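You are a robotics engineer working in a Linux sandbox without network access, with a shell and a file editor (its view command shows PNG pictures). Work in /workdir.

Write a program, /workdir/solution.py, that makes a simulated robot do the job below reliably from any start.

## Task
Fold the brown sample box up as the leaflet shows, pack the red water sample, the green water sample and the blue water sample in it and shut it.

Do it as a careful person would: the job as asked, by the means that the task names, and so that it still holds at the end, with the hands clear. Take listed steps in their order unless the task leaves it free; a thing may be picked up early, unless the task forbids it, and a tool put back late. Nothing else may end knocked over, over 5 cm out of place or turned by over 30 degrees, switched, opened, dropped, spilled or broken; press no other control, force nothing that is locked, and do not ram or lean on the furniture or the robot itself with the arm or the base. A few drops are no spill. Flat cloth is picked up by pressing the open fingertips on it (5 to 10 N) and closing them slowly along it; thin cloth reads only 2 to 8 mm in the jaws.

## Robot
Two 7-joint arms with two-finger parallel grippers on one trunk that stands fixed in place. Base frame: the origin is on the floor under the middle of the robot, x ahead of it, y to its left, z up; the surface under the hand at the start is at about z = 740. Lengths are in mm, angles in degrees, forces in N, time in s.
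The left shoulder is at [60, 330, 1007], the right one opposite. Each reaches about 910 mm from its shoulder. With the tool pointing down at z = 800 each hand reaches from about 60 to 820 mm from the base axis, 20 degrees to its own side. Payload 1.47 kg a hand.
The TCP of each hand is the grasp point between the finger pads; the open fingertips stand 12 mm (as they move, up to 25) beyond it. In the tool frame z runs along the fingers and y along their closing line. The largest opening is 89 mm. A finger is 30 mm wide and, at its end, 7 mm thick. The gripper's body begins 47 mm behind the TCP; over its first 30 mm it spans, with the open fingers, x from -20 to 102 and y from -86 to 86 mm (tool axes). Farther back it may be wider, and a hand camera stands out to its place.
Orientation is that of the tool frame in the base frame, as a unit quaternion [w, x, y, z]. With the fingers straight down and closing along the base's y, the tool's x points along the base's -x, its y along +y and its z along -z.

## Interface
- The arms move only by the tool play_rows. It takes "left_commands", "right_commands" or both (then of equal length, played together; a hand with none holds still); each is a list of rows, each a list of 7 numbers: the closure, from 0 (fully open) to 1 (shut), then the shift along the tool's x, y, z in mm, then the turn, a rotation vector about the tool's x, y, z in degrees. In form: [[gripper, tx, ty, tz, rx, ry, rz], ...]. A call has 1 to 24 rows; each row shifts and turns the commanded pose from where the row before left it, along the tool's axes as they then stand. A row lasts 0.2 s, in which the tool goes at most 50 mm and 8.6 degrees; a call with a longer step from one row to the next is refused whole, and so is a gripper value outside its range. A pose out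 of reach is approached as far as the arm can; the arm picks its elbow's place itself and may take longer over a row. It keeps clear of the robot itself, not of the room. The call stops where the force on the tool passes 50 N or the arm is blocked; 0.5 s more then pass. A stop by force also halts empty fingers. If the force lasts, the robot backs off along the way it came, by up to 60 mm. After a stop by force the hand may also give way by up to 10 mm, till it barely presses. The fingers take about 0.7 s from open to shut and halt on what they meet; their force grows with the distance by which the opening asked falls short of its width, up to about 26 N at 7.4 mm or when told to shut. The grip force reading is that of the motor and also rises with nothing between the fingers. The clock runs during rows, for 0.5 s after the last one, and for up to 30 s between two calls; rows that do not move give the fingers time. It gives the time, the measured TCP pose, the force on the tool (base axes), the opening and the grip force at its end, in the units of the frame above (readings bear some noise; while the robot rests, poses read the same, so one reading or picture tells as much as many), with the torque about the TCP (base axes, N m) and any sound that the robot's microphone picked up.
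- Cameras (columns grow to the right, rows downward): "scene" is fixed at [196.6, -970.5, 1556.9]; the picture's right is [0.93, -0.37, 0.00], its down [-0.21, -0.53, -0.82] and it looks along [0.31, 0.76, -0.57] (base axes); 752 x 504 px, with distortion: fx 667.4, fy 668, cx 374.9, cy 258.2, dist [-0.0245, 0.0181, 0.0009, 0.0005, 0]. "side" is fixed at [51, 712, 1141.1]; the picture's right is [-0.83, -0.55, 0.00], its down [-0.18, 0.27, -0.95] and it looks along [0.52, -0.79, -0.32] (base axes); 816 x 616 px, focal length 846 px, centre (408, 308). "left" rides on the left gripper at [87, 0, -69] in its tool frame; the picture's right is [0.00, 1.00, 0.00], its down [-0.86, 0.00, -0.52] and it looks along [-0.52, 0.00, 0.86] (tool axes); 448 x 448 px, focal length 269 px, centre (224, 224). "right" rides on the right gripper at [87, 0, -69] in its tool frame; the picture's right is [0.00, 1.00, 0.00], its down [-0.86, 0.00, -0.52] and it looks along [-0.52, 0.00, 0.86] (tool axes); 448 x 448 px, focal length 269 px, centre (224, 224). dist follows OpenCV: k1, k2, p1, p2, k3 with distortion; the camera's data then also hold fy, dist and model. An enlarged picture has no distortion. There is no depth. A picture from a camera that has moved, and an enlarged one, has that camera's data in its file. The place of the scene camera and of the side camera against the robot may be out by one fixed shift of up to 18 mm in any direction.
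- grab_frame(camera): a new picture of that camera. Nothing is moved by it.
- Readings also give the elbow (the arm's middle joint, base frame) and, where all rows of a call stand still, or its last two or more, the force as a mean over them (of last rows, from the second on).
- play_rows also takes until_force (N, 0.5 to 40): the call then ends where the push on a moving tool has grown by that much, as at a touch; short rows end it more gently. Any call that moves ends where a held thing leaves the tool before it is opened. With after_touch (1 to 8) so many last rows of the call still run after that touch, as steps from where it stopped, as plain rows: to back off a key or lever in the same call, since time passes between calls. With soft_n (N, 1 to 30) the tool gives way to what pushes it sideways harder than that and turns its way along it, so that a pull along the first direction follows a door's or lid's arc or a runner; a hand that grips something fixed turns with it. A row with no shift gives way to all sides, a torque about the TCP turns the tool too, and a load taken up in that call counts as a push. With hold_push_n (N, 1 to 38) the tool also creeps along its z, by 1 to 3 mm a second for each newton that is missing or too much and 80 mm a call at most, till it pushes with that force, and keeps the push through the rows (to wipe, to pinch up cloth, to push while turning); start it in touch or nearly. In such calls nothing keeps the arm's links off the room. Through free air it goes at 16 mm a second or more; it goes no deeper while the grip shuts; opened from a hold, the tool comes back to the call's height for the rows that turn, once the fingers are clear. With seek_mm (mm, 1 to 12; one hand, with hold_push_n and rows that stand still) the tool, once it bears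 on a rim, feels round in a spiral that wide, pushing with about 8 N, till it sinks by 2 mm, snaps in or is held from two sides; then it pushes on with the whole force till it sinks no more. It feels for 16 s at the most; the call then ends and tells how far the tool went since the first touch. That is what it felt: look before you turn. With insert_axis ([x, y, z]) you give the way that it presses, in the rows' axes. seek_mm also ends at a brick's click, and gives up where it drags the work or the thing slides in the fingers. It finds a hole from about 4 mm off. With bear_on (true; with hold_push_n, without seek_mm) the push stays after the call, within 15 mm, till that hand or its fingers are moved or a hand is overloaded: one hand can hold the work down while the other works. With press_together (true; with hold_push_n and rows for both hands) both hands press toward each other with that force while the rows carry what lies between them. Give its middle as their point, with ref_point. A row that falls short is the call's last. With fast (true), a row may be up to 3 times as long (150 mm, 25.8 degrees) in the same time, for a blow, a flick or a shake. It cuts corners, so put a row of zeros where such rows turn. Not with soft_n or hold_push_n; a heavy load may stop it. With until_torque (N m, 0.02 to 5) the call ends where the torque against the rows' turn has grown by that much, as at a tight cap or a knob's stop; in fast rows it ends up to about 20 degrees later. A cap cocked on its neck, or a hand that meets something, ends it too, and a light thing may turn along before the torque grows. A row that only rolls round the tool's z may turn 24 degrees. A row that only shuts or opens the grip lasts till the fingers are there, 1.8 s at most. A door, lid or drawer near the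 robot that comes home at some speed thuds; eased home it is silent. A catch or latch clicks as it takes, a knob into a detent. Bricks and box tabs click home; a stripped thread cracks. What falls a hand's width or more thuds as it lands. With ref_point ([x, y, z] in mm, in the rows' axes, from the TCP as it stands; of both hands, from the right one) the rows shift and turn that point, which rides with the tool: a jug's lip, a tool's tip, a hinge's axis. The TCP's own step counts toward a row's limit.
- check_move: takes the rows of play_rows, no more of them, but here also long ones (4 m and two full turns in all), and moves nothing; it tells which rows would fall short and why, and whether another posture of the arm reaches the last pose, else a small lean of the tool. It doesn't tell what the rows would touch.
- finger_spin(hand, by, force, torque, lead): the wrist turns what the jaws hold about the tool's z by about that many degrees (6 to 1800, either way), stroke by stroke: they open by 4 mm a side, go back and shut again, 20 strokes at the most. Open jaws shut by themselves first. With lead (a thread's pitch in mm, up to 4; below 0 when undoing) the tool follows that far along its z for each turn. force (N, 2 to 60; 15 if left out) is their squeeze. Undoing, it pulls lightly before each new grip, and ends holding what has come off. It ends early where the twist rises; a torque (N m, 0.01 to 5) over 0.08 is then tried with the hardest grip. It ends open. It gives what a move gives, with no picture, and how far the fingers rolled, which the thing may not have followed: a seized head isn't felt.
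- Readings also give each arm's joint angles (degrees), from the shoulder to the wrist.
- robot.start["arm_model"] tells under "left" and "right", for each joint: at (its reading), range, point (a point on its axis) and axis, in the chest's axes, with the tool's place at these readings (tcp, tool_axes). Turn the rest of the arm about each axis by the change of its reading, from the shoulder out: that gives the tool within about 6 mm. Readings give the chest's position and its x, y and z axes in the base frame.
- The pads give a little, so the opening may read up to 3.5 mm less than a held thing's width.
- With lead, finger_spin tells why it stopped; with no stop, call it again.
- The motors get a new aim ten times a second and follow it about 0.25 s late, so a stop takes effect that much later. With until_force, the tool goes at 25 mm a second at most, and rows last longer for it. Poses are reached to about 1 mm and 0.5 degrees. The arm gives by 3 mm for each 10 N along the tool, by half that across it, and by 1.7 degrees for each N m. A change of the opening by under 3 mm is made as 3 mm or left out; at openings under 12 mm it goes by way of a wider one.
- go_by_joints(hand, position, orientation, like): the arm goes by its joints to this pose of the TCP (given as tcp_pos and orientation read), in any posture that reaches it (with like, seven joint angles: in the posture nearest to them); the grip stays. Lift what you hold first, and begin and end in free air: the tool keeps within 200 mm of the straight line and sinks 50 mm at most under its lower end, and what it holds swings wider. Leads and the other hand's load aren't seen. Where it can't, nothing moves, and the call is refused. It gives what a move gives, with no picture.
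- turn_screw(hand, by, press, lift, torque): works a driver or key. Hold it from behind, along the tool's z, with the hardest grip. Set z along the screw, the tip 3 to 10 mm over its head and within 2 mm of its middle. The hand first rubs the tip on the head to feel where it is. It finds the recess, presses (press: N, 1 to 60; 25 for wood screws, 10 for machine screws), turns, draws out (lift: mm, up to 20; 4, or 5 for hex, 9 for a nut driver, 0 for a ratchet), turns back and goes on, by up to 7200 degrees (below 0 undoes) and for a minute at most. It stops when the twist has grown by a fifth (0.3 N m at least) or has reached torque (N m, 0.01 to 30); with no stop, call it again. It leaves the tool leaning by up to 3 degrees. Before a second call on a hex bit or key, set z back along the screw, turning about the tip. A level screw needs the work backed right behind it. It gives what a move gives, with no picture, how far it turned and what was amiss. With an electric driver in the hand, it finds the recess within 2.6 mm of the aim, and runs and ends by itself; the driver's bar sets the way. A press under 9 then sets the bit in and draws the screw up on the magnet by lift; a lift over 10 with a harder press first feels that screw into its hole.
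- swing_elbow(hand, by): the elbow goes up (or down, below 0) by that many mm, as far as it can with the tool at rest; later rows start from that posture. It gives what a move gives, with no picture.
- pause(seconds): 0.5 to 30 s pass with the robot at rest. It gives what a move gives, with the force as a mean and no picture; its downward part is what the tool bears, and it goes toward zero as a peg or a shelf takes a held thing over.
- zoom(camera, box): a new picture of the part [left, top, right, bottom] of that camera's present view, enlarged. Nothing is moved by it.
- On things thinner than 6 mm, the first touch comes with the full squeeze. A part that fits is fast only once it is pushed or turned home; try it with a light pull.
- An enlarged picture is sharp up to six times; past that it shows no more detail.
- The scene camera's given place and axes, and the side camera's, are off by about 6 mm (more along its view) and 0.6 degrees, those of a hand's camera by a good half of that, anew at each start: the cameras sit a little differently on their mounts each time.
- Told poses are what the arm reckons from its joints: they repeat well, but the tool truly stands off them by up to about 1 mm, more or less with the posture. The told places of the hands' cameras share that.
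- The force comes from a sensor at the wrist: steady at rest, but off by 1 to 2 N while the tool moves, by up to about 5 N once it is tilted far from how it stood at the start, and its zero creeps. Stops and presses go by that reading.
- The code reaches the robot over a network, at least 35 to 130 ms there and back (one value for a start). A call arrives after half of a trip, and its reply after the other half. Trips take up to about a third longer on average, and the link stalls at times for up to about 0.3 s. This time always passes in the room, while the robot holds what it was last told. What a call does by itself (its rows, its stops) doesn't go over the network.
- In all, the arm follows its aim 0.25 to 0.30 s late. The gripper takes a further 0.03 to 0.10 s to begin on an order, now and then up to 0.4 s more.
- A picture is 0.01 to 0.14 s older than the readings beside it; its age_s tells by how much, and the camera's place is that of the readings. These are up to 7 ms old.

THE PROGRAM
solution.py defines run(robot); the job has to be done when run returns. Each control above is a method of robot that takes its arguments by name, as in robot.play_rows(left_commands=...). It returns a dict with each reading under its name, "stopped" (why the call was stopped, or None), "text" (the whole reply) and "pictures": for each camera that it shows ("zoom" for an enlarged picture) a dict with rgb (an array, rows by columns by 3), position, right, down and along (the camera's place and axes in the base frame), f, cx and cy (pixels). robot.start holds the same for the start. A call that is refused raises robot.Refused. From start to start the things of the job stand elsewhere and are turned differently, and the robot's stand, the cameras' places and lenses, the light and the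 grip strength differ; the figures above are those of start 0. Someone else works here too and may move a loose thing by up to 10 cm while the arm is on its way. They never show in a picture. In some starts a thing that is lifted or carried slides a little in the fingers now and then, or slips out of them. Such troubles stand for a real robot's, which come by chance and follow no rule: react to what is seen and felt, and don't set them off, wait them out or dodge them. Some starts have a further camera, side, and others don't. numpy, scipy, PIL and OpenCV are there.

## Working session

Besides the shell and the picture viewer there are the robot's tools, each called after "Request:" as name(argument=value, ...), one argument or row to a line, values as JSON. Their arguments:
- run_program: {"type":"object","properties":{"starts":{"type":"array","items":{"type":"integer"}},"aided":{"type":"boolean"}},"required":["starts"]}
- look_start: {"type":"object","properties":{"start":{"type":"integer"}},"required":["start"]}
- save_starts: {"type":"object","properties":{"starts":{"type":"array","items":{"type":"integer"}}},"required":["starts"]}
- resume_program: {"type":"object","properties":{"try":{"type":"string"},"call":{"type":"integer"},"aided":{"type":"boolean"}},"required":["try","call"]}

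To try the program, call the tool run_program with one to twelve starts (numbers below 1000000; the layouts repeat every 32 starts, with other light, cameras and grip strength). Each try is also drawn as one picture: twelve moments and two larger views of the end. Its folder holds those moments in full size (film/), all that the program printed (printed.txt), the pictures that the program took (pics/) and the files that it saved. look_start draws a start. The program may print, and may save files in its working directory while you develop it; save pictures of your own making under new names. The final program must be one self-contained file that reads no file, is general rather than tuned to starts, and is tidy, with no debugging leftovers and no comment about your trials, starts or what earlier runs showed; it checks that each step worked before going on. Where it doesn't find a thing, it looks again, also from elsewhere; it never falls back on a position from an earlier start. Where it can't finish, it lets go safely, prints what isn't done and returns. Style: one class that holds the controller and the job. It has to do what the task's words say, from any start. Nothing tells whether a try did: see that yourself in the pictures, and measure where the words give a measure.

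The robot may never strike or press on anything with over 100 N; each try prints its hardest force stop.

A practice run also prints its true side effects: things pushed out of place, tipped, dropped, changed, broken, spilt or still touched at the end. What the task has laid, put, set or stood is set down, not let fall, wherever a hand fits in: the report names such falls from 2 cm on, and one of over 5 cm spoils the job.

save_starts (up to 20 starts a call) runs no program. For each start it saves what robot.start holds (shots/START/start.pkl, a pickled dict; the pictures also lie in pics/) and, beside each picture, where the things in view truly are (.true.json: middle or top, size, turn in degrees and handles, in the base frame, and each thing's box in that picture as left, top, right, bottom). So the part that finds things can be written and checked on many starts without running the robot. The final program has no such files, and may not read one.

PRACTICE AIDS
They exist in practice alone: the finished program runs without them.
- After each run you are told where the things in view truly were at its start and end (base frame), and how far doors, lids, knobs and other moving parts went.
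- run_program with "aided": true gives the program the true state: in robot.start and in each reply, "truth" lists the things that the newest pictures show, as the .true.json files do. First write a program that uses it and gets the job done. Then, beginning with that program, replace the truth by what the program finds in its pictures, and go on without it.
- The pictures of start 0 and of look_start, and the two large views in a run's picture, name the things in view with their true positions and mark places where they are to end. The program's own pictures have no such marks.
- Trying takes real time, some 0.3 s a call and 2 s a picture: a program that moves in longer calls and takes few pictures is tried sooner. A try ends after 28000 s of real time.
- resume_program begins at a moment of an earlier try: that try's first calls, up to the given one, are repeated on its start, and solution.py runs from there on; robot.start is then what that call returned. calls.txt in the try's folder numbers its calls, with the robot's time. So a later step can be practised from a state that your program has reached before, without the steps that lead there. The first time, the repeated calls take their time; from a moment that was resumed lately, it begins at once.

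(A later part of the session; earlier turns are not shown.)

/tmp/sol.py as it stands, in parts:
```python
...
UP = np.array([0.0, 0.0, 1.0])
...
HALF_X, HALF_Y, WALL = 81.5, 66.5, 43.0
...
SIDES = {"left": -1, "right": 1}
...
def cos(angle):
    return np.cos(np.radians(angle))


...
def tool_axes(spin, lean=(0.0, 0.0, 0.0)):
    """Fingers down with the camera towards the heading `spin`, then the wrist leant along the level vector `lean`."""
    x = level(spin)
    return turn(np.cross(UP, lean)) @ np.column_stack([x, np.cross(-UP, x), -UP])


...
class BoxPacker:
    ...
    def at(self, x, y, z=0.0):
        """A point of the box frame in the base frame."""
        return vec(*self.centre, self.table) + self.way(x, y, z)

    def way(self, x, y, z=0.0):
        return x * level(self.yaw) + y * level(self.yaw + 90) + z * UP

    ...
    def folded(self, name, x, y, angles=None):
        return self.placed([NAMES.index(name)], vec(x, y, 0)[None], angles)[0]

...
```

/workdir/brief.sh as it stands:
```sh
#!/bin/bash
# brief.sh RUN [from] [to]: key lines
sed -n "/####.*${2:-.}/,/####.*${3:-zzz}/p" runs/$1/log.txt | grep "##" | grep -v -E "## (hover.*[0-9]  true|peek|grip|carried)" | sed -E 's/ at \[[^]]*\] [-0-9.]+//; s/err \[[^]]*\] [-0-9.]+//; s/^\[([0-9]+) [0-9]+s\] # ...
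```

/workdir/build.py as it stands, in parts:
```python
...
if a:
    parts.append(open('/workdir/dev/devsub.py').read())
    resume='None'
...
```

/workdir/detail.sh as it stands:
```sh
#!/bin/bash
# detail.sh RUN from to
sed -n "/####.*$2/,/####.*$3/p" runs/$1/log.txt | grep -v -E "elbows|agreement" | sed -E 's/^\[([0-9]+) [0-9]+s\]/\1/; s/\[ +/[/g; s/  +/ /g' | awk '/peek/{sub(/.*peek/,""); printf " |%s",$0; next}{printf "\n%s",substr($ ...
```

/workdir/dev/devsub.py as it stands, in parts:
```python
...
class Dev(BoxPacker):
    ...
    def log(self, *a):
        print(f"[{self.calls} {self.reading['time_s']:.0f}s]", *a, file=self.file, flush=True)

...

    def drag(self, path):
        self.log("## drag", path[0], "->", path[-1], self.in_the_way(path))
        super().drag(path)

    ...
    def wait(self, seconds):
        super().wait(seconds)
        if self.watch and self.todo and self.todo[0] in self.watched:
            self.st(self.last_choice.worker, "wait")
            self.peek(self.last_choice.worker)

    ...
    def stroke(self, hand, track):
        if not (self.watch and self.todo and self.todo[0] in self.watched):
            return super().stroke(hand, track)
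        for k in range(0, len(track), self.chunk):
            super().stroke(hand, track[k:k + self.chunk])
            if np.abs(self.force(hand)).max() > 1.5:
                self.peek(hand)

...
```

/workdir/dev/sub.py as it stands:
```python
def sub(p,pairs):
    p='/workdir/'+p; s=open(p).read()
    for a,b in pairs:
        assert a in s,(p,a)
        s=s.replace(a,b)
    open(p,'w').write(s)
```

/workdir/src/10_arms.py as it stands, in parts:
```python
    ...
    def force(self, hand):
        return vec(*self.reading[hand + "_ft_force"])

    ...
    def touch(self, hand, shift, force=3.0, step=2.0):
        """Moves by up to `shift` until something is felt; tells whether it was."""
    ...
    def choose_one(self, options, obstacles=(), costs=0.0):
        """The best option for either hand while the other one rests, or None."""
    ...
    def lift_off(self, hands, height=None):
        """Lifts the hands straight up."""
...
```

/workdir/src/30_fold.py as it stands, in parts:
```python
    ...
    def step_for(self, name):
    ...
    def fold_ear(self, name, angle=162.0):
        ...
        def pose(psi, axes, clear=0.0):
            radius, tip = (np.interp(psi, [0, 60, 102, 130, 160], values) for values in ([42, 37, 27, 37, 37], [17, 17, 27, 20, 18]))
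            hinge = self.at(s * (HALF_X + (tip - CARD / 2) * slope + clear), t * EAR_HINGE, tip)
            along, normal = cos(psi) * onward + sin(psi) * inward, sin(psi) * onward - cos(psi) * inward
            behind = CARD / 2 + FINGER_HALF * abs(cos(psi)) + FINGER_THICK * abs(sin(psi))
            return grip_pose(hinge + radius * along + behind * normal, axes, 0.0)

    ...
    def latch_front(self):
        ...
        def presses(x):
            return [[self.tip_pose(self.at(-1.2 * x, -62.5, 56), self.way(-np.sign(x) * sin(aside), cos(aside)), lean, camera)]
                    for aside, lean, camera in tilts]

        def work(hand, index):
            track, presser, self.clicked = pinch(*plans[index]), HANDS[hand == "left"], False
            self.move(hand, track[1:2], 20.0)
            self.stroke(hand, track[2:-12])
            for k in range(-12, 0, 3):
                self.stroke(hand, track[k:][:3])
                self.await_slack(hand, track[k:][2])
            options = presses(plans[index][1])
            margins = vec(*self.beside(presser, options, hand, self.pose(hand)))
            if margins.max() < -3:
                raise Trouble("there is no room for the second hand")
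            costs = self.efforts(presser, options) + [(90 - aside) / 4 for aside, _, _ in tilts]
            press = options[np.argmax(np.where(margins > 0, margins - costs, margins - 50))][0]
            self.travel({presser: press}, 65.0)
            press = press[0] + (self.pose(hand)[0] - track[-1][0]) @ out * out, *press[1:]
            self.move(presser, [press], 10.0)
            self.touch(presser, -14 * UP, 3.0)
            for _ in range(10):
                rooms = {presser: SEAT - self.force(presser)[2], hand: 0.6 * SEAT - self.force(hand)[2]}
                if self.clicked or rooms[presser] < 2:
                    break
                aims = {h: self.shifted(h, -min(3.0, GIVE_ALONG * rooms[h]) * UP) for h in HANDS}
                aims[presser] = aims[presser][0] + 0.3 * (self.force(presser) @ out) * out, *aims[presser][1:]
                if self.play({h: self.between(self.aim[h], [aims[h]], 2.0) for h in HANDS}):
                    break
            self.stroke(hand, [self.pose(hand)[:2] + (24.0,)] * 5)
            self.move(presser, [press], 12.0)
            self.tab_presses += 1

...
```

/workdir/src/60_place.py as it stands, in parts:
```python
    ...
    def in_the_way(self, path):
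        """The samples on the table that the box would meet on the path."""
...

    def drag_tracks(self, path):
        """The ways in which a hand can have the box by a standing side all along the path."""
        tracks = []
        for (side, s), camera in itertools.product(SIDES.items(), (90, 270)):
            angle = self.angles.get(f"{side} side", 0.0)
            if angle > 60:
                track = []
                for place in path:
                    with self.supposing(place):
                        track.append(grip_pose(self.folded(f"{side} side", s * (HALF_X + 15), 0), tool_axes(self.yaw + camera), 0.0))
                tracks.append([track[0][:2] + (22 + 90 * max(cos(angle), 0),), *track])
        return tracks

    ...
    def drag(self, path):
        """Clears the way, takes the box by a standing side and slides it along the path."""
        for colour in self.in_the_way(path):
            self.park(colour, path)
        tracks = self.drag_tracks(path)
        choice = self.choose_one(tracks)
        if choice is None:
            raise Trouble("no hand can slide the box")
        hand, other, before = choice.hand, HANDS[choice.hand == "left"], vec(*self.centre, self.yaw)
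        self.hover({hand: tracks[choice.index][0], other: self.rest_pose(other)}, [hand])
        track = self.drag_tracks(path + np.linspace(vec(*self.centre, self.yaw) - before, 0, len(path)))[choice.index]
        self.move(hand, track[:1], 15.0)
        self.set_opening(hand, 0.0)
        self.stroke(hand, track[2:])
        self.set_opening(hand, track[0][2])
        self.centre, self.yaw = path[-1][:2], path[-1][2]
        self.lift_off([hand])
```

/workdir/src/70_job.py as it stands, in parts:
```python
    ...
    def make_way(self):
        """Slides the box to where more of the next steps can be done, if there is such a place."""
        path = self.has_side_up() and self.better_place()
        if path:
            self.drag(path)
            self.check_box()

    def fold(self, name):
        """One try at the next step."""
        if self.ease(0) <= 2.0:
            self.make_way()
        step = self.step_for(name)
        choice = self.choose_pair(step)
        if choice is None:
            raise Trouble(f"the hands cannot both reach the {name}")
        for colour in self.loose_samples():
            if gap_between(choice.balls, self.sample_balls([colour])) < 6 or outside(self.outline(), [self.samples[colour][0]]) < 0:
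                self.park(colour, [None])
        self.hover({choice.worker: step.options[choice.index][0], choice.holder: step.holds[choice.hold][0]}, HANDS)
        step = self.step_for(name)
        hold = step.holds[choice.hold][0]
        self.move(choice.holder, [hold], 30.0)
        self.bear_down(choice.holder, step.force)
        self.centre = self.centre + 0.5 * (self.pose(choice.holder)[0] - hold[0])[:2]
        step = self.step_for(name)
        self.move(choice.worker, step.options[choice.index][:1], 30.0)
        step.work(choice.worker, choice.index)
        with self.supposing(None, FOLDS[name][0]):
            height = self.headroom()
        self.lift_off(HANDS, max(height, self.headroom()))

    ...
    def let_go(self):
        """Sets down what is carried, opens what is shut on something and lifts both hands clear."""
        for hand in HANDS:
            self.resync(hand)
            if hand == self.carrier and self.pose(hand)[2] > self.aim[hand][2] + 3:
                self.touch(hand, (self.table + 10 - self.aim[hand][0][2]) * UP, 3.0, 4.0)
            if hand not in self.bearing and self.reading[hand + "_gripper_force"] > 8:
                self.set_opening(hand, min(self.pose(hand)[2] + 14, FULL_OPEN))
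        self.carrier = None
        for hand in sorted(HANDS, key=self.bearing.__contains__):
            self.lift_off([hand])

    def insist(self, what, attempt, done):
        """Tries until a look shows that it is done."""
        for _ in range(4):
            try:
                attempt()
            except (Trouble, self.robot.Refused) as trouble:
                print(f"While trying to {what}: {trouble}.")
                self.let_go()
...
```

```bash
cd /workdir && python3 - <<'E'
import sys; sys.path.insert(0,'dev')
from sub import sub
sub('src/30_fold.py', [
('[0, 60, 102, 130, 160], values) for values in ([42, 37, 27, 37, 37], [17, 17, 27, 20, 18]))','[0, 55, 104, 130, 160], values) for values in ([42, 38, 26, 37, 37], [16, 16, 28, 20, 18]))'),
('self.at(-1.2 * x, -62.5, 56)','self.at(-1.2 * x, -64.3 + (0, -2, 2)[self.tab_presses % 3], 56)'),
('[(90 - aside) / 4 for aside, _, _ in tilts]','[(90 - aside) / 4 + 4 * abs(cos(camera)) for aside, _, camera in tilts]'),
('''            self.touch(presser, -14 * UP, 3.0)
''','''            free = self.force(presser)
            self.touch(presser, -14 * UP, 3.0)
'''),
('if self.clicked or rooms[presser] < 2:','if self.clicked or rooms[presser] < 2 or self.pose(presser)[0][2] < press[0][2] - 18:'),
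('0.3 * (self.force(presser) @ out) * out','0.3 * ((self.force(presser) - free) @ out) * out'),
])
sub('src/60_place.py', [
('''    def drag_tracks(self, path):
''','''    def drag_tracks(self, path, sides=SIDES):
'''),
('''        for (side, s), camera in itertools.product(SIDES.items(), (90, 270)):
            angle = self.angles.get(f"{side} side", 0.0)
''','''        for side, camera in itertools.product(sides, (90, 270)):
            angle = self.angles.get(f"{side} side", 0.0)
'''),
('''self.folded(f"{side} side", s * (HALF_X + 15), 0), tool_axes(self.yaw + camera), 0.0))
                tracks.append([track[0][:2] + (22 + 90 * max(cos(angle), 0),), *track])''',
 '''self.at(SIDES[side] * HALF_X, 0, 16), tool_axes(self.yaw + camera), 0.0))
                tracks.append([track[0][:2] + (36 + 70 * max(cos(angle), 0),), *track])'''),
('''    def drag(self, path):
        """Clears the way, takes the box by a standing side and slides it along the path."""''',
'''    def drag(self, path, sides=SIDES):
        """Clears the way, takes the box by a standing side and slides it along the path. The side is left upright."""'''),
('tracks = self.drag_tracks(path)\n','tracks = self.drag_tracks(path, sides)\n'),
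('before, 0, len(path)))[choice.index]','before, 0, len(path)), sides)[choice.index]'),
('''        self.stroke(hand, track[2:])
''','''        self.stroke(hand, track[2:])
        self.wait(8.0)
'''),
('''        self.lift_off([hand])
''','''        self.lift_off([hand])

    def square_sides(self):
        """Holds each side upright for a while: on a side that leans out, the ear stands in the inner wall's way."""
        for side in SIDES:
            path = np.tile((*self.centre, self.yaw), (2, 1))
            if self.choose_one(self.drag_tracks(path, [side])):
                self.drag(path, [side])
'''),
])
sub('src/70_job.py', [
('''            self.make_way()
        step = self.step_for(name)
''','''            self.make_way()
        if name == "wall top":
            self.square_sides()
        step = self.step_for(name)
'''),
])
sub('dev/devsub.py', [('''    def drag(self, path):
        self.log("## drag", path[0], "->", path[-1], self.in_the_way(path))
        super().drag(path)''','''    def drag(self, path, *a):
        self.log("## square" if a else "## drag", path[0], "->", path[-1], self.in_the_way(path))
        super().drag(path, *a)''')])
E
W=200 ./brief.sh 058_start60 "back wall" | tr ';' '\n' | sed -E 's/Ls=.*C=9[0-9]//' | cut -c1-150;  ./detail.sh 058_start60 "back wall" "the lid" | grep -v "^$" | head -24
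```

```text
385 back wall
388 agreement 0.69 0.5 0.4
389 pair 22 right 3 left 0
404 SHORT left hand out of reach, approached as far as the arm can: row 17 (row 17: joint 6, 7 at its end (1 is at the shoulder)
 short by 7.0 mm and 13.0 degrees)
405 UNTWIST [-101.5 -60.5 75.8 85.3 -109.5 -94.6 175.2] [ 6.7 -8.5 -1. 111.9 0.1 76.5 95.9] [-15.4 -46.8 -0.4 146.2 -0.6 80.5 -7.8] [ 6.6 -8.5 -1. 111
407 UNTWIST [-23.4 5. 54.1 98.8 -4. 78.1 121.5] [ 6.7 -8.5 -0.9 111.7 0. 76.6 95.5] [-16.5 -46.6 0.2 146.1 0.1 80.5 73.7] [ 6.7 -8.5 -0.9 111.6 0.1 76
410 check1 0.34 D=59 L=13 VISION-OFF true Ls=90 Rs=90 Lf=90 Rf=90 Lb=91 Rb=90 A=89 B=91 C=88 D=49 L=24 Lw=94 Rw=90 F=56
410 lid
410 drag [ 418. -35.3 -119. ] -> [ 410. -30. -120.] []
412 agreement 0.87 5.5 -0.3
415 check1 0.32 VISION-OFF true Ls=90 Rs=90 Lf=90 Rf=90 Lb=91 Rb=90 A=89 B=91 C=88 D=49 L=24 Lw=94 Rw=90 F=56
417 hover VISION-OFF true Ls=90 Rs=90 Lf=90 Rf=90 Lb=91 Rb=90 A=89 B=91 C=88 D=49 L=24 Lw=94 Rw=90 F=56
427 LOST 0.17
430 LOST 0.1
433 LOST 0.08
437 check4 0.20 true Ls=90 Rs=90 Lf=90 Rf=90 Lb=91 Rb=90 A=89 B=91 C=88 D=19 L=34 Lw=94 Rw=90 F=56
440 agreement 0.4 0.8 0.0
441 pair 12 right 1 left 0
447 STOP row 4 (right hand): the held thing left the tool
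 the commanded pose is now the measured one
465 UNTWIST [ 21.2 -15. 2.7 118.1 0.5 76.9 -136.5] [ 89.7 -53.6 -54. 120.2 -41. 96.2 -115.2] [ 21.1 -15. 2.7 118.1 0.5 76.8 -136.3] [ -18.1 -46.5 1.4 
470 UNTWIST [ 7. -8.4 19.8 111.1 2.7 76.6 46.2] [-31.1 -19.4 42.7 116.5 13.1 78.3 27.4] [ 7.1 -8.4 19.7 111.1 2.7 76.6 45.9] [-15.9 -46.6 -0.3 145.9 -
473 check3 0.25 D=38 L=62 VISION-OFF true Ls=90 Rs=90 Lf=90 Rf=90 Lb=92 Rb=90 A=89 B=90 C=89 D=22 L=75 Lw=94 Rw=94 F=57
476 agreement 0.59 2.4 1.5
476 hover VISION-OFF true Ls=90 Rs=90 Lf=90 Rf=90 Lb=92 Rb=90 A=89 B=90 C=89 D=22 L=75 Lw=94 Rw=94 F=57
477 pair 15 right 0 left 0
492 STOP row 5 (right hand): the held thing left the tool
 the commanded pose is now the measured one
497 UNTWIST [-38.6 -31.7 51.3 118.9 24.3 82.9 95.1] [-17.3 -26.5 27. 124.9 11.9 79. 95.1] [-16.4 -46.3 -0.1 145.9 0.1 80.6 73.6] [-17.3 -26.4 27. 124.
507 check3 0.37 D=23 L=81 true  D=23 L=81 Lw=94 Rw=94 F=60
510 agreement 0.64 0.5 -0.1
511 pair 16 right 1 left 0
521 STOP row 1 (right hand): the held thing left the tool
 the commanded pose is now the measured one
521 TROUBLE the flap does not go in
525 TIGHT -2.0 -2.0 226.0 1 39
538 check3 0.36 D=15 L=80 true  D=15 L=80 Lw=94 Rw=94 F=60
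543 agreement 0.63 1.2 -0.2
544 pair 17 right 1 left 0
554 STOP row 1 (right hand): the held thing left the tool
 the commanded pose is now the measured one
554 TROUBLE the flap does not go in
557 TIGHT -2.0 -2.0 226.0 1 39
564 UNTWIST [ 43. -25.5 -20.1 125.3 -8.7 78.9 -133.7] [ 82. -43.1 -47.5 124.5 -30. 88.1 -115.5] [ 42.9 -25.4 -20. 125.3 -8.6 78.8 -133.7] [ -17.8 -46.
571 UNTWIST [ 18.7 -12.1 4.6 115.2 1.2 77.1 43. ] [-36.1 -20.8 51.3 114.4 16.2 79.5 30.3] [ 18.8 -12.1 4.5 115.3 1.1 77.1 42.7] [-15.9 -46.6 -0.3 146.
576 check3 0.36 D=15 L=80 true  D=16 L=80 Lw=94 Rw=94 F=60
577 END ['lid']

385 #### fold the back wall
386 22 l tip [-0.2 -3.4 93.6] e [-0.3 -1. 0.5] F [-0.2 -0.1 0.4] w 0.0 0.0 g 20.7
386 22 r tip [75.8 189.8 74. ] e [0.7 -0.1 -0.4] F [0.6 -0.1 -0.1] w 35.5 36.0 g 0.1
388 ## hover at [410.1 -30.8] -119.9 err [-1.6 0.8] 0.1 true Ls=90 Rs=90 Lf=90 Rf=90 Lb=91 Rb=90 A=89 B=91 C=88 Lw=
389 2 l tip [-0.4 -3. 46.5] e [-0.4 -0.5 0.5] F [0.4 -0. 0.4] w 0.0 0.0 g 19.9
389 ## pair 22 right 3 left 0
390 5 l tip [-0.6 -2.2 41.4] e [-0.6 0.1 -4.8] F [0.4 -2.8 14. ] w 0.0 0.0 g 22.0
391 3 r tip [75.3 189.7 13.7] e [0.1 -0.3 -0.5] F [0.3 -0.4 0. ] w 35.5 36.0 g 0.1
392 1 r tip [75. 189.6 13.5] e [-0.2 -0.3 -0.5] F [1. 0.5 0. ] w 3.1 0.0 g 24.3
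393 12 r tip [76.2 128.1 106.4] e [1. 0.6 -0.7] F [1.5 1. -0.9] w 3.1 0.0 g 24.1
394 8 r tip [75.3 175.6 60.4] e [0.2 0.6 0.3] F [2.4 4. 2.3] w 3.1 0.0 g 24.7
395 1 r tip [75.4 175.4 60.6] e [0.2 0.3 0.3] F [0.5 -0.3 0. ] w 35.9 36.0 g 0.0
396 4 r tip [75.4 174.5 115.2] e [0.3 -0.6 -0.1] F [0.7 -0.3 0.1] w 35.9 36.0 g 0.0
397 13 r tip [-0.2 279.1 8.3] e [-0. -0.6 0. ] F [0.5 -0.1 0.1] w 0.0 0.0 g 20.3
398 7 r tip [-0.4 239.2 8.1] e [-0.2 -0.5 -0.2] F [0.9 0.6 0.4] w 0.0 0.0 g 19.9
399 20 r tip [0.8 5.3 110.9] e [1. -0.7 -0. ] F [0.6 0.9 0.4] w 0.0 0.0 g 22.0
401 13 r tip [0.4 154.8 124.3] e [0.5 -0.3 -0.1] F [0.6 -0.3 0.1] w 0.0 0.0 g 20.0
402 1 r tip [1.2 183.6 153.8] e [1.3 -1.5 -0.6] F [0.6 -0.4 0. ] w 0.0 0.0 g 20.4
403 5 l tip [0.4 -2. 221.9] e [0.7 0.4 -3. ] F [0.2 -0.3 0.4] w 0.0 0.0 g 20.0
403 2 r tip [0.9 184.5 204.4] e [1. -0.6 -0.1] F [0.5 -0.1 0. ] w 0.0 0.0 g 20.5
404 22 l tip [-109.5 4.9 281.3] e [40.6 -9.2 -22. ] F [-0.3 -0.1 0.1] w 88.9 88.9 g 0.1
404 22 r tip [180.1 200.3 301.6] e [0.8 -0.2 -1.3] F [0.4 -0.2 0.2] w 88.9 88.9 g 0.1
404 ## SHORT left hand out of reach, approached as far as the arm can: row 17 (row 17: joint 6, 7 at its end (1 is 
405 ## UNTWIST [-101.5 -60.5 75.8 85.3 -109.5 -94.6 175.2] [6.7 -8.5 -1. 111.9 0.1 76.5 95.9] [-15.4 -46.8 -0.4 146
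```

```bash
cd /workdir && cat src/25_see.py
```

```text
    # ---- Seeing, with the cameras on the hands. ----

    def view(self, hand, picture=None):
        """A picture, prepared for measuring; `clear` marks where the robot itself is not in the way."""
        picture = picture or self.robot.grab_frame(camera=hand)["pictures"][hand]
        logs = np.log(cv2.GaussianBlur(picture["rgb"].astype(np.float32), (0, 0), 0.7) + 10)
        view = SimpleNamespace(hand=hand, logs=logs, light=logs.mean(2), warmth=logs[..., 0] - logs[..., 2],
                               position=vec(*picture["position"]), f=picture["f"], middle=vec(picture["cx"], picture["cy"]) - 0.5,
                               axes=np.column_stack([picture[axis] for axis in ("right", "down", "along")]))
        view.clear = np.zeros_like(view.light)
        view.clear[3:-35, 3:-3] = 1
        for side in HANDS:
            balls = self.arm_balls(self.pose(side), None if side == hand else self.forward(side, self.joints(side)[None])[2][0])
            for pixel, depth, radius in zip(self.project(view, balls[:, :3]), (balls[:, :3] - view.position) @ view.axes[:, 2], balls[:, 3]):
                if depth > 1.6 * radius + 20:
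                    cv2.circle(view.clear, tuple(int(v) for v in pixel), int(view.f * (radius + 6) / (depth - 0.3 * radius)), 0, -1)
        return view

    def project(self, view, points):
        mount = self.mounts[view.hand]
        local = ((points - view.position) @ view.axes - mount[:3]) @ turn(mount[3:])
        return view.middle + view.f * local[..., :2] / np.maximum(local[..., 2:], 1.0)

    def from_above(self, view, image, height=0.0):
        """The image laid out on the level plane `height` over the table, cell by cell of the map."""
        return pick(image, self.project(view, np.dstack([MAP, np.full(MAP.shape[:2], self.table + height)])))

    def shape_in(self, view, angles=None):
        """The part of the picture that the box covers."""
        rotations, shifts = self.frames(angles)
        mask = np.zeros(view.light.shape, np.uint8)
        for rotation, shift, (_, _, _, outline) in zip(rotations, shifts, PANELS.values()):
            for z in (-1.0, 1.0):
                corners = self.project(view, np.array([(x, y, z) for x, y in outline]) @ rotation.T + shift)
                cv2.fillPoly(mask, [np.clip(corners * 16, -1e6, 1e6).astype(np.int32)], 1, shift=4)
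        return mask.astype(np.float32)

    def contour(self, view):
        """The box's outline against its surroundings: panel numbers, flat points, pixels and outward directions."""
        faces = RIM_POINT + np.multiply.outer((-CARD / 2, CARD / 2), UP)[:, None]
        low, high, ahead = self.project(view, self.placed(RIM_PANEL, np.array([*faces, faces[0] + RIM_WAY])))
        across = (ahead - low)[:, ::-1] * (1, -1)
        across /= np.linalg.norm(across, axis=1, keepdims=True) + 1e-9
        mask, found = self.shape_in(view), []
        for outward in (across, -across):
            upper = (np.sum((high - low) * outward, 1) > 0)[:, None]
            pixels = np.where(upper, high, low)
            good = (pick(mask, pixels + 2 * outward) + pick(mask, pixels + 5 * outward) < 0.2) & (pick(mask, pixels - 2 * outward) > 0.5)
            good &= pick(view.clear, pixels + 4 * outward) * pick(view.clear, pixels - 4 * outward) > 0.9
            found.append((RIM_PANEL[good], np.where(upper, faces[1], faces[0])[good], pixels[good], outward[good]))
        return [np.concatenate(parts) for parts in zip(*found)]

    @staticmethod
    def edge_near(view, pixels, outward, reach):
        """How far out from each pixel the card ends, and how plainly."""
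        offsets = np.arange(-reach - 1.5, reach + 1.6, 0.5)
        lines = pixels[:, None] + offsets[None, :, None] * outward[:, None]
        aside = outward[:, None, ::-1] * (1, -1)
        warmth, light = (sum(pick(image, lines + k * aside) for k in (-1, 0, 1)) / 3 for image in (view.warmth, view.light))
        steps = warmth[:, :-4] - warmth[:, 4:] + 0.3 * np.abs(light[:, :-4] - light[:, 4:])
        best, rows = 1 + np.argmax(steps[:, 1:-1], 1), np.arange(len(pixels))
        before, peak, after = (steps[rows, best + k] for k in (-1, 0, 1))
        fine = np.clip(0.5 * (after - before) / np.maximum(2 * peak - before - after, 1e-6), -1, 1)
        return offsets[best + 2] + 0.5 * fine, peak

    def fit_box(self, views, calibrate=False):
        """Moves the model of the box onto its outline in the views; returns the share of the outline that is confirmed.

        Bent creases that nothing locks may give a little. To `calibrate` is to fit the cameras' mounts too."""
        def adopt(values):
            self.centre, self.yaw, self.angles = values[:2], values[2], {**self.angles, **dict(zip(loose, values[3:]))}
            if calibrate:
                self.mounts = dict(zip(HANDS, values[-12:].reshape(2, 6)))

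        def misfit(values):
            adopt(values)
            errors = [weights * np.sum((self.project(view, self.placed(panels, points)) - targets) * outward, 1)
                      for view, panels, points, targets, outward, weights in matches]
            return np.concatenate(errors + [(values - first) / spread])

        loose = [name for name, angle in self.angles.items() if abs(angle) > 5 and ("wall top" in self.todo or name not in LOCKED)]
        first, spread = vec(*self.centre, self.yaw, *map(self.angles.get, loose)), vec(10, 10, 3, *[2] * len(loose))
        if calibrate:
            first = np.concatenate([first, *self.mounts.values()])
            spread = np.concatenate([spread, *[(2, 2, 2, 0.25, 0.25, 0.25)] * 2])
        fits = []
        for reaches in ((9, 5, 3), (3, 3)):
            values = first
            for reach in reaches:
                adopt(values)
                matches = []
                for view in views:
                    panels, points, pixels, outward = self.contour(view)
                    offsets, strength = self.edge_near(view, pixels, outward, reach)
                    matches.append((view, panels, points, pixels + offsets[:, None] * outward, outward, np.clip(strength / 0.2, 0, 1)))
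                values = optimize.least_squares(misfit, values, loss="soft_l1" if reach > 5 else "cauchy", f_scale=0.7,
                                                x_scale=spread, max_nfev=8).x
            adopt(values)
            fits.append((self.agreement(views), values))
        share, values = max(fits, key=lambda fit: fit[0])
        adopt(values)
        return share

    def agreement(self, views):
        """The share of the expected outline that the views show, in the direction in which it is least."""
        hits, total = np.zeros(2), np.full(2, 6.0)
        for view in views:
            panels, points, pixels, outward = self.contour(view)
            offsets, strength = self.edge_near(view, pixels, outward, 5)
            spots = self.placed(panels, points)
            for k, way in enumerate((self.way(1, 0), self.way(0, 1))):
                shift = self.project(view, spots + way) - pixels
                share = np.sum(shift * outward, 1) ** 2 / (np.sum(shift ** 2, 1) + 1e-9)
                hits[k] += share @ ((np.abs(offsets) < 2) & (strength > 0.05))
                total[k] += share.sum()
        return float((hits / total).min())

    @staticmethod
    def edge_maps(view):
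        """For twelve directions, how much the picture speaks for (up to 0.6) or against (-0.4) an edge that runs so."""
        slopes, maps = np.array([slope_of(view.light), slope_of(view.warmth)]), []
        for angle in range(0, 180, 15):
            along, across = (np.linalg.norm(slopes @ np.float32(level(angle + a)[:2]), axis=0) for a in (0, 90))
            kernel = np.exp(-np.sum(((np.indices((9, 9)).T - 4) @ turn(angle * UP)[:2, :2] / (3.0, 0.5)) ** 2, 2))
            strength = np.maximum(cv2.filter2D(across - 1.3 * along, -1, kernel / kernel.sum()), 0)
            strength = cv2.GaussianBlur(cv2.dilate(strength / (strength + 0.02), np.ones((3, 3))), (0, 0), 0.8)
            maps.append(strength - 0.4)
        return np.array(maps)

    def rim_match(self, views, angles):
        """How well the edges that the box would show with these angles match those in the views: in sum, and per pixel."""
        rotations, shifts = self.frames(angles)
        bends = vec(180, *({**self.angles, **angles}.get(name, 0.0) for name in NAMES[1:]))
        edge = bends[RIM_CREASE] > 35
        panels = RIM_PANEL[edge]
        points, ahead = (np.einsum("nij,nj->ni", rotations[panels], flat[edge]) + shifts[panels] for flat in (RIM_POINT, RIM_POINT + 6 * RIM_WAY))
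        total, length = 0.0, 200.0
        for view in views:
            eyes = np.einsum("kji,kj->ki", rotations, view.position - shifts)[:, None]
            ends = (points - shifts[:, None]) @ rotations
            behind = (eyes[..., 2] * ends[..., 2] < 0) & (np.abs(ends[..., 2]) > CARD / 2)
            hits = ends + (eyes - ends) * np.where(behind, ends[..., 2] / (ends[..., 2] - eyes[..., 2] + 1e-9), 0)[..., None]
            cells = np.clip(hits[..., :2] + 300.5, 0, 599).astype(int)
            seen = ~np.any(behind & (CHART[cells[..., 1], cells[..., 0]] == np.arange(len(NAMES))[:, None]), 0)
            pixels = self.project(view, points[seen])
            ways = self.project(view, ahead[seen]) - pixels
            lengths = np.linalg.norm(ways, axis=1)
            cover = np.exp(-distance.cdist(pixels, pixels, "sqeuclidean") / 14.0) @ lengths / 6.6
            columns, rows = np.clip(pixels + 0.5, 0, vec(*view.light.shape[::-1]) - 1).astype(int).T
            directions = np.round(np.degrees(np.arctan2(ways[:, 1], ways[:, 0])) / 15).astype(int) % 12
            weights = view.clear[rows, columns] * lengths / np.maximum(cover, 1.0)
            total, length = total + view.edges[directions, rows, columns] @ weights, length + weights.sum()
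        return total, total / length

    def measure(self, views, creases, *sweeps):
        """Bends a chain of creases, singly and in opposed pairs, by each sweep of angles in turn to match the views best."""
        least = vec(*(-45 if name in EARS else 0 for name in creases))
        first = angles = vec(*(self.angles.get(name, 0.0) for name in creases))
        singles = np.eye(len(creases))
        for sweep, way in itertools.product(sweeps, [*singles, *(singles[:-1] - singles[1:])]):
            trials = [angles] + [trial for trial in angles + np.outer(sweep, way) if np.all((least <= trial) & (trial < 112))]
            angles = max(trials, key=lambda trial: self.rim_match(views, dict(zip(creases, trial)))[0] - 0.4 * np.minimum(np.abs(trial - first), 25).sum())
        self.angles = {**self.angles, **dict(zip(creases, angles))}

    def locate_box(self, views, guesses, turns):
        """Finds the box, from where it was or else anywhere, and the angles of the creases for which there are guesses.
        Tells whether the views agree with the result."""
        for view in views:
            view.edges = self.edge_maps(view)
        start, fits = (self.centre, self.yaw, self.angles), []
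        for anywhere in (False, True):
            for guess in guesses:
                self.centre, self.yaw, self.angles = *start[:2], {**start[2], **guess}
                if anywhere:
                    self.search_box(views, turns)
                self.fit_box(views)
                self.measure(views, list(guess), range(-120, 121, 5), range(-10, 11, 2))
                for name in (*EARS, "left side", "right side") if set(EARS) & set(self.todo) else ():
                    self.measure(views, [name], range(-30, 31, 3))
                self.fit_box(views)
                total, match = self.rim_match(views, {})
                surprise = sum(min(abs(self.angles[name] - angle), 25) for name, angle in guess.items())
                fits.append((total - 2.5 * surprise, match, self.centre, self.yaw, self.angles))
            _, match, self.centre, self.yaw, self.angles = max(fits, key=lambda fit: fit[0])
            if match > (0.2 if anywhere else 0.28):
                return True
        self.centre, self.yaw, self.angles = start
        return False

    def search_box(self, views, turns):
        """Tries the box's outline at every place of the map, turned by each of `turns`, and adopts the best."""
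        slopes = []
        for view in views:
            slope = slope_of(cv2.GaussianBlur(self.from_above(view, view.warmth), (0, 0), 0.8))
            slope *= (cv2.erode(self.from_above(view, view.clear), np.ones((5, 5))) > 0.9)[..., None]
            slopes.append(cv2.GaussianBlur(slope / (np.linalg.norm(slope, axis=2, keepdims=True) + 0.02), (0, 0), 1.0))
        best, half = (-np.inf,), 85
        for self.yaw in self.yaw + np.asarray(turns):
            score = 0
            for view, slope in zip(views, slopes):
                rays = self.placed(RIM_PANEL, RIM_POINT) - view.position
                spots = view.position[:2] + rays[:, :2] * (self.table - view.position[2]) / rays[:, 2:] - self.centre
                shape = np.zeros((2 * half + 1,) * 2, np.float32)
                for number in range(len(PANELS)):
                    cv2.fillPoly(shape, [((spots[RIM_PANEL == number] / CELL + half) * 16).astype(np.int32)], 1, shift=4)
                rim = slope_of(cv2.morphologyEx(shape, cv2.MORPH_CLOSE, np.ones((3, 3))))
                score = score + sum(cv2.filter2D(slope[..., k], -1, rim[..., k], borderType=cv2.BORDER_CONSTANT) for k in (0, 1))
            cell = np.unravel_index(np.argmax(score), score.shape)
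            best = max(best, (score[cell], *MAP[cell], wrap(self.yaw)))
        self.centre, self.yaw = vec(*best[1:3]), best[3]

    def sample_match(self, view, tint, centres, angle, floor, spread):
        """For a sample at each of the centres, the share of its outline across which its colour fades, within `spread` mm."""
        points = SAMPLE_POINTS @ turn(angle * UP).T + vec(*centres.mean(0), self.table + floor)
        corners = self.project(view, points)
        hull = cv2.convexHull(corners.astype(np.float32), returnPoints=False)[:, 0]
        hull = np.append(hull, hull[0])
        edges = np.diff(corners[hull], axis=0)
        lengths = np.linalg.norm(edges, axis=1) + 1e-6
        marks = np.interp(np.linspace(0, lengths.sum(), 40, endpoint=False), [0, *np.cumsum(lengths)], range(len(hull)))
        edge, part = marks.astype(int), (marks % 1)[:, None]
        rim = (1 - part) * points[hull[edge]] + part * points[hull[edge + 1]]
        outward = (edges / lengths[:, None])[edge, ::-1] * (1, -1) * (1 + spread * view.f / np.linalg.norm(points[0] - view.position))
        pixels = self.project(view, rim + np.pad(centres - centres.mean(0), ((0, 0), (0, 1)))[:, None])
        steps = (pick(tint, pixels - outward) - pick(tint, pixels + outward)) * (pick(view.clear, pixels + outward) > 0.9)
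        return np.mean(steps / (np.abs(steps) + 0.15), 1)

    def fit_sample(self, tinted, centre, angles, floor, reach):
        """(Match, centre, heading) of the best fitting sample within `reach` of the centre, in pairs of a view and its tint."""
        shifts = np.linspace(-reach, reach, 17)
        centres = centre + np.array(list(itertools.product(shifts, shifts)))
        matches = np.array([[self.sample_match(view, tint, centres, angle, floor, reach / 10) for angle in angles] for view, tint in tinted])
        match = np.sort(matches, 0)[len(tinted) // 2:].mean(0)
        row, column = np.unravel_index(np.argmax(match), match.shape)
        return match.max(), centres[column], wrap(angles[row])

    def sight_sample(self, views, colour, floor=0.0):
        """(Centre, heading of the cap) of a sample that lies `floor` over the table, or None if the views don't show it."""
        tinted, guesses = [], []
        for view in views:
            red, green, blue = view.logs.transpose(2, 0, 1)
            tint = {"red": np.minimum(red - green - 0.6, red - green - 1.5 * (green - blue) - 0.2),
                    "green": np.minimum(green - red - 0.2, green - blue - 0.1),
                    "blue": np.minimum(blue - red - 0.4, blue - green - 0.2)}[colour]
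            size = 2 + int(7 * view.f / (view.position[2] - self.table))
            tinted.append((view, cv2.morphologyEx(np.minimum(tint, 0.2), cv2.MORPH_CLOSE, np.ones((size | 1,) * 2))))
            labels, _ = ndimage.label(cv2.morphologyEx(np.uint8(tinted[-1][1] * view.clear > 0), cv2.MORPH_OPEN, np.ones((3, 3))))
            sizes = np.bincount(labels.ravel())[1:]
            for label in 1 + np.argsort(-sizes)[:min(3, np.sum(sizes > 25))]:
                ray = view.axes @ vec(*(np.argwhere(labels == label).mean(0)[::-1] - view.middle), view.f)
                spot = view.position + ray * (self.table + floor + 20 - view.position[2]) / ray[2]
                if unit(ray)[2] < -0.4 and self.on_table(spot) > -80:
                    guesses.append(self.fit_sample(tinted[-1:], spot[:2], np.arange(0, 360, 15), floor, 36.0))
        fits = [self.fit_sample(tinted, centre, angle + np.add.outer((0, 180), np.arange(-12, 13, 2)).ravel(), floor, 8.0)
                for _, centre, angle in sorted(guesses, key=lambda guess: -guess[0])[:3]]
        match, centre, angle = max(fits, key=lambda fit: fit[0], default=(0.0, None, None))
        return (centre, angle) if match > 0.3 else None

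    def edge_cells(self, view):
        """The cells of the map where the view shows an edge beside box and samples, its slope, and whether it is brown on white."""
        clear = cv2.erode(self.from_above(view, view.clear * (1 - self.shape_in(view))), np.ones((5, 5))) > 0.9
        for centre, _ in self.samples.values():
            clear &= np.linalg.norm(MAP - centre, axis=2) > 55
        light, warmth = (slope_of(self.from_above(view, cv2.GaussianBlur(image, (0, 0), 0.8))) for image in (view.light, view.warmth))
        slope = light + warmth * np.sign(np.sum(light * warmth, 2, keepdims=True))
        edge = clear & (np.linalg.norm(slope, axis=2) > 0.04)
        drawn = (np.linalg.norm(warmth, axis=2) > 0.05) & (np.sum(light * warmth, 2) < -0.004)
        return MAP[edge], slope[edge], drawn[edge]

    def on_table(self, points):
        """How far the points lie within the table's edges."""
        points = np.asarray(points)[..., :2]
        return np.min([limit - points @ normal for normal, limit in self.borders] + [np.full(points.shape[:-1], 999.0)], 0)

    def on_top(self, spots):
        return np.column_stack([spots, np.full(len(spots), self.table)])

    def off_leaflet(self, points):
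        """How far the points lie before the leaflet, which leans back from its foot."""
        if self.leaflet is None:
            return np.full(len(points), 999.0)
        normal, foot = self.leaflet
        heights = points[:, 2] - self.table
        return np.maximum((foot - points[:, :2] @ normal) * cos(25) + heights * sin(25), heights - 280)

    @staticmethod
    def line_votes(spots, slopes, angles):
        """How much edge lies along each straight line, by the heading of its normal and its distance in cells."""
        votes = []
        for angle in angles:
            weights = np.abs(slopes @ level(angle)[:2]) - 3 * np.abs(slopes @ level(angle + 90)[:2])
            cells = np.clip(spots @ level(angle)[:2] / CELL + 0.5, 0, 160).astype(int)
            votes.append(np.bincount(cells, np.clip(weights / 0.06, 0, 1) * (cells > 15), 161)[:160])
        votes = ndimage.uniform_filter1d(np.array(votes), 3) * CELL
        return votes - ndimage.uniform_filter1d(votes, 15)

    def find_table(self, edges):
        """Finds the table's edges beside the box and before it: long straight lines, beyond the samples, on which the views agree."""
        self.borders, angles = [], np.arange(70, 291)
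        least = [max([0.0] + [(centre - self.centre) @ level(angle)[:2] for centre, _ in self.samples.values()]) + 14 for angle in angles]
        while len(self.borders) < 5:
            votes = np.array([self.line_votes(spots[inside] - self.centre, slopes[inside], angles)
                              for spots, slopes, _ in edges for inside in [self.on_table(spots) > 14]])
            support = (votes.sum(0) - votes.max(0)) * np.less.outer(least, CELL * np.arange(votes.shape[2]))
            index, far = np.unravel_index(np.argmax(support), support.shape)
            if support.max() < 260:
                return
            normal = level(angles[index])[:2]
            self.borders.append((normal, far * CELL + normal @ self.centre))

    def find_leaflet(self, edges):
        """Finds the largest patch of drawings on the table, and the line along its foot."""
        def cells(spots):
            return tuple(np.round((spots - MAP[0, 0]) / CELL).astype(int).T[::-1])

        marks = np.concatenate([spots[drawn & (self.on_table(spots) > 20)] for spots, _, drawn in edges])
        density = np.zeros(MAP.shape[:2])
        np.add.at(density, cells(marks), 1)
        labels, _ = ndimage.label(ndimage.gaussian_filter(density, 5) > 0.06)
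        sizes = np.bincount(labels[cells(marks)], minlength=2)[1:]
        self.leaflet = None
        if sizes.max() > 100:
            patch = labels == 1 + np.argmax(sizes)
            marks = marks[patch[cells(marks)]]
            angles = heading(marks.mean(0) - self.centre) + np.arange(-50, 51)
            patch = ndimage.binary_dilation(patch, iterations=5)
            sharpness = sum(np.sum(self.line_votes(spots[near] - self.centre, slopes[near], angles) ** 2, 1)
                            for spots, slopes, _ in edges for near in [patch[cells(spots)] & (self.on_table(spots) > 20)])
            normal = level(angles[np.argmax(sharpness)])[:2]
            self.leaflet = normal, np.percentile(marks @ normal, 2) - 15
```

```bash
cd /workdir && python3 - <<'E'
import sys; sys.path.insert(0,'dev')
from sub import sub
sub('src/60_place.py', [('''            angle = self.angles.get(f"{side} side", 0.0)
            if angle > 60:''','''            if self.angles.get(f"{side} side", 0.0) > 60:'''),
('(36 + 70 * max(cos(angle), 0),)','(22.0 if self.packed else 50.0,)')])
E
./detail.sh 058_start60 "the lid" zzz | grep -v "^$" | sed -E 's/true Ls.*//' | sed -n 1,40p | cut -c1-130; cat dev/v7.py dev/v5.py
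```

```text
410 #### fold the lid
410 ## drag [418. -35.3 -119. ] -> [410. -30. -120.] []
411 6 l tip [-324.4 -315.3 268.4] e [-1.1 -0.9 0.5] F [-0. 0.1 0. ] w 88.9 88.9 g 0.2
411 6 r tip [-80.9 -1.3 203.2] e [0.6 -1.2 -0.7] F [0.7 -0.3 0.1] w 21.4 22.0 g 0.0
413 5 l tip [-153.7 -69.9 303.5] e [0.2 -0.4 0.6] F [-0.7 -0.2 -0.1] w 88.9 88.9 g 0.1
413 5 r tip [179. 114.1 302.9] e [0.6 -1. 0.1] F [0.1 -0.3 0.4] w 88.5 88.9 g 0.0
415 ## check1 0.32 at [418.2 -36. ] -119.2 err [5.5 -4.5] 0.6 VISION-OFF 
416 5 l tip [-323.8 -316.4 268.8] e [-0.9 -0.5 0.9] F [-0. -0.1 0. ] w 88.9 88.9 g 0.0
416 5 r tip [-80.4 -0.4 197.2] e [1.7 0.4 0.4] F [0.5 -0.1 0.2] w 22.2 22.0 g 0.0
417 1 l tip [-322.7 -315.2 268.5] e [0.3 0.7 0.6] F [-0.1 -0. 0. ] w 88.9 88.9 g 0.0
417 1 r tip [-82.5 -1.6 197. ] e [-0.4 -0.7 0.2] F [0.5 -0.1 0.2] w 22.2 22.0 g 0.1
417 ## hover at [418.2 -36. ] -119.2 err [5.4 -4.6] 0.4 VISION-OFF 
418 13 r tip [-84.9 1.6 23.5] e [-3.4 1.2 7.8] F [1.6 0.7 12.6] w 22.6 22.0 g 0.6
419 1 r tip [-84.7 1.3 23.2] e [-3.3 0.9 7.1] F [1.8 0.3 11.9] w 3.1 0.0 g 24.9
420 2 r tip [-86.1 -4.5 23.2] e [-3.3 4. 7.1] F [0.7 3.9 10.9] w 2.7 0.0 g 25.2
421 1 r tip [-86.2 -4.1 23.8] e [-3.5 4.3 8.2] F [0.6 0.4 2.5] w 21.8 22.0 g 0.2
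422 5 r tip [-83.1 -1.1 197.4] e [-1.6 -1.2 0.6] F [0.3 0.1 0.6] w 21.8 22.0 g 0.1
423 5 l tip [-160. -73.9 303.8] e [0. -1.3 0.9] F [0.1 -0.3 0.1] w 88.9 88.9 g 0.0
423 5 r tip [166.8 118.6 303.1] e [-2.2 1.2 0.2] F [0.5 -0.2 0.3] w 88.9 88.9 g 0.2
424 1 l tip [-159.5 -71.5 302.8] e [0.6 1.1 -0.1] F [0.1 -0. 0. ] w 88.9 88.9 g 0.0
424 1 r tip [170.5 116.9 302.9] e [1.6 -0.4 0. ] F [0.6 -0.4 0.1] w 88.9 88.9 g 0.1
425 1 l tip [-159.5 -71.6 302.7] e [0.7 1.1 -0.2] F [-0. -0.1 0. ] w 88.9 88.9 g 0.0
425 1 r tip [169.9 117. 302.9] e [0.9 -0.3 0. ] F [0.5 -0.3 0.2] w 88.9 88.9 g 0.2
427 ## LOST 0.17
428 16 l tip [-208.9 -65.7 302.6] e [0.8 1. -0.3] F [0.1 -0.4 0.1] w 88.9 88.9 g 0.1
428 16 r tip [189. 163.3 302.2] e [0.4 -0. -0.7] F [0.6 -0.2 0.1] w 88.9 88.9 g 0.0
430 ## LOST 0.1
431 11 l tip [-168.4 4.1 303. ] e [0.7 1.2 0.1] F [-0.3 -0.1 0.5] w 88.9 88.9 g 0.1
431 11 r tip [107.8 162.9 302.7] e [-0.2 -0. -0.2] F [0.7 0. -0.1] w 88.9 88.9 g 0.0
433 ## LOST 0.08
434 5 l tip [-158.9 -72. 302.2] e [1.2 0.7 -0.7] F [-0.4 -0.1 -0.1] w 88.9 88.9 g 0.0
434 5 r tip [169.6 117.4 301.9] e [0.6 0.1 -1. ] F [0.6 -0. 0.2] w 88.9 88.9 g 0.0
435 1 l tip [-160.3 -72. 303.6] e [-0.2 0.7 0.7] F [-0. -0.4 0.3] w 88.9 88.9 g 0.2
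435 1 r tip [169.4 117.2 302.7] e [0.4 -0.1 -0.2] F [0.6 -0.1 0.3] w 88.9 88.9 g 0.0
437 ## check4 0.20 at [407.4 -25.2] -119.8 err [-0.5 0.7] -0.4 
438 22 l tip [-0.3 -2.7 217.6] e [-0.4 -0.3 0. ] F [-0.4 -0. -0.2] w 0.0 0.0 g 22.8
438 22 r tip [0.7 197.7 220.5] e [0.7 -0.1 -0.9] F [0.8 -0.2 0.1] w 84.6 85.0 g 0.2
440 ## hover at [407.4 -25.2] -119.8 err [-0.5 0.7] -0.4 
441 6 l tip [0.6 -3.8 46.4] e [0.5 -1.4 0.3] F [-0.1 -0. 0.3] w 0.0 0.0 g 23.2
441 ## pair 12 right 1 left 0
import sys; sys.path.insert(0,'/workdir/dev')
from v2 import *
run=sys.argv[1]; sh,st=load(run); ims=[]
for call in map(int,sys.argv[2:]):
    i=max(k for k,s in enumerate(sh) if s['call']<=call and s['hand']=='right'); a,b=sh[i-1],sh[i]
    d=restore(S,a); V=[view(d,x) for x in (a,b)]
    for v in V: v.edges=d.edge_maps(v)
    true={k:b['truth'][k]['now'] for k in SH if k in b['truth']}
    print(call,a['tag'],'start err',(d.centre-b['place'][0]).round(1),round(S.wrap(d.yaw-b['place'][1]),1),{SH[k]:round(x) for k,x in d.angles.items()})
    if a['tag'].endswith('flap'): d.angles['flap']=54
    print(' at start',d.rim_match(V,{}),d.agreement(V))
    r=d.fit_box(V); print(' fit',(d.centre-b['place'][0]).round(1),round(S.wrap(d.yaw-b['place'][1]),1),r,d.rim_match(V,{}))
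    for v in V:
        im=cv2.resize(v.rgb[...,::-1],None,fx=3,fy=3,interpolation=cv2.INTER_CUBIC); p,q,px,o=d.contour(v)
        for x in px: cv2.circle(im,tuple(int(t) for t in (x+0.5)*3),1,(0,255,0),-1)
        c=((px.mean(0))*3).astype(int); c=np.clip(c,300,1044); ims.append(im[c[1]-300:c[1]+300,c[0]-300:c[0]+300])
    d.centre,d.yaw=b['place']; d.angles=true; print(' true',d.rim_match(V,{}),d.agreement(V))
    r=d.fit_box(V); print(' fit from true',(d.centre-b['place'][0]).round(1),round(S.wrap(d.yaw-b['place'][1]),1),r,d.rim_match(V,{}))
sheet(ims,2)
"""Replays the vision of a run in order, carrying the measured angles along (hover fits too)."""
import sys,time; sys.path.insert(0,'/workdir/dev')
from v2 import *
for run in sys.argv[1:]:
    sh,st=load(run); angles={}; i=0; H=[]; C=[]; lastplace=None
    while i<len(sh):
        a=sh[i]; pair=i+1<len(sh) and a['hand']=='left' and sh[i+1]['hand']=='right' and sh[i+1]['call']==a['call']+1
        b=sh[i+1] if pair else a; i+=2 if pair else 1
        if not b['place'] or not a['tag'].startswith(('check','hover')): continue
        true={k:b['truth'][k]['now'] for k in SH if k in b['truth']}
        d=restore(S,a); d.table=740.0; V=[view(d,x) for x in ([a,b] if pair else [a])]
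        if not d.todo: continue
        name=d.todo[0]; goal=S.FOLDS[name][0]; d.angles=dict(angles)
        if 'wall top' not in d.todo: d.angles.update(S.LOCKED)
        t=time.time()
        if a['tag'].startswith('hover'):
            if lastplace is not None: d.centre,d.yaw=d.centre+lastplace[0],d.yaw+lastplace[1]
            ok=d.fit_box(V); guesses=[{}]; info=f"share {ok:.2f} n{len(V)}"; ok=ok>0.5
        else:
            guesses=[goal,{k:angles.get(k,0.0) for k in goal}] if a['tag'][6:] else [{}]
            ok=d.locate_box(V,guesses,range(-60,61,4)); info=round(float(d.rim_match(V,{})[1]),2)
        t=time.time()-t; angles=d.angles
        e=d.centre-b['place'][0]; ey=S.wrap(d.yaw-b['place'][1])
        (H if a['tag'].startswith('hover') else C).append((np.linalg.norm(e),abs(ey),t))
        keys=list(guesses[0])+[k for k in ('left side','right side',*S.EARS) if set(S.EARS)&set(d.todo) and k not in guesses[0]]
        errs={k:d.angles.get(k,0)-true.get(k,0) for k in keys}
        sm=sum(errs[k] for k in guesses[0])
        bad=not ok or np.linalg.norm(e)>2.2 or abs(ey)>1.0 or abs(sm)>12 or any(abs(x)>(9 if k not in('wall top','inner wall') else 25) for k,x in errs.items())
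        if bad: print(run,b['call'],a['tag'][:5],name,ok,f"e {np.linalg.norm(e):.1f} {ey:.1f}",' '.join(f"{SH[k]}={d.angles.get(k,0):.0f}/{true.get(k,0):.0f}" for k in keys if abs(errs[k])>6 or k in guesses[0]),info,flush=True)
    print(run,'hover',np.mean(H,0).round(2),'check',np.mean(C,0).round(2),flush=True)
```

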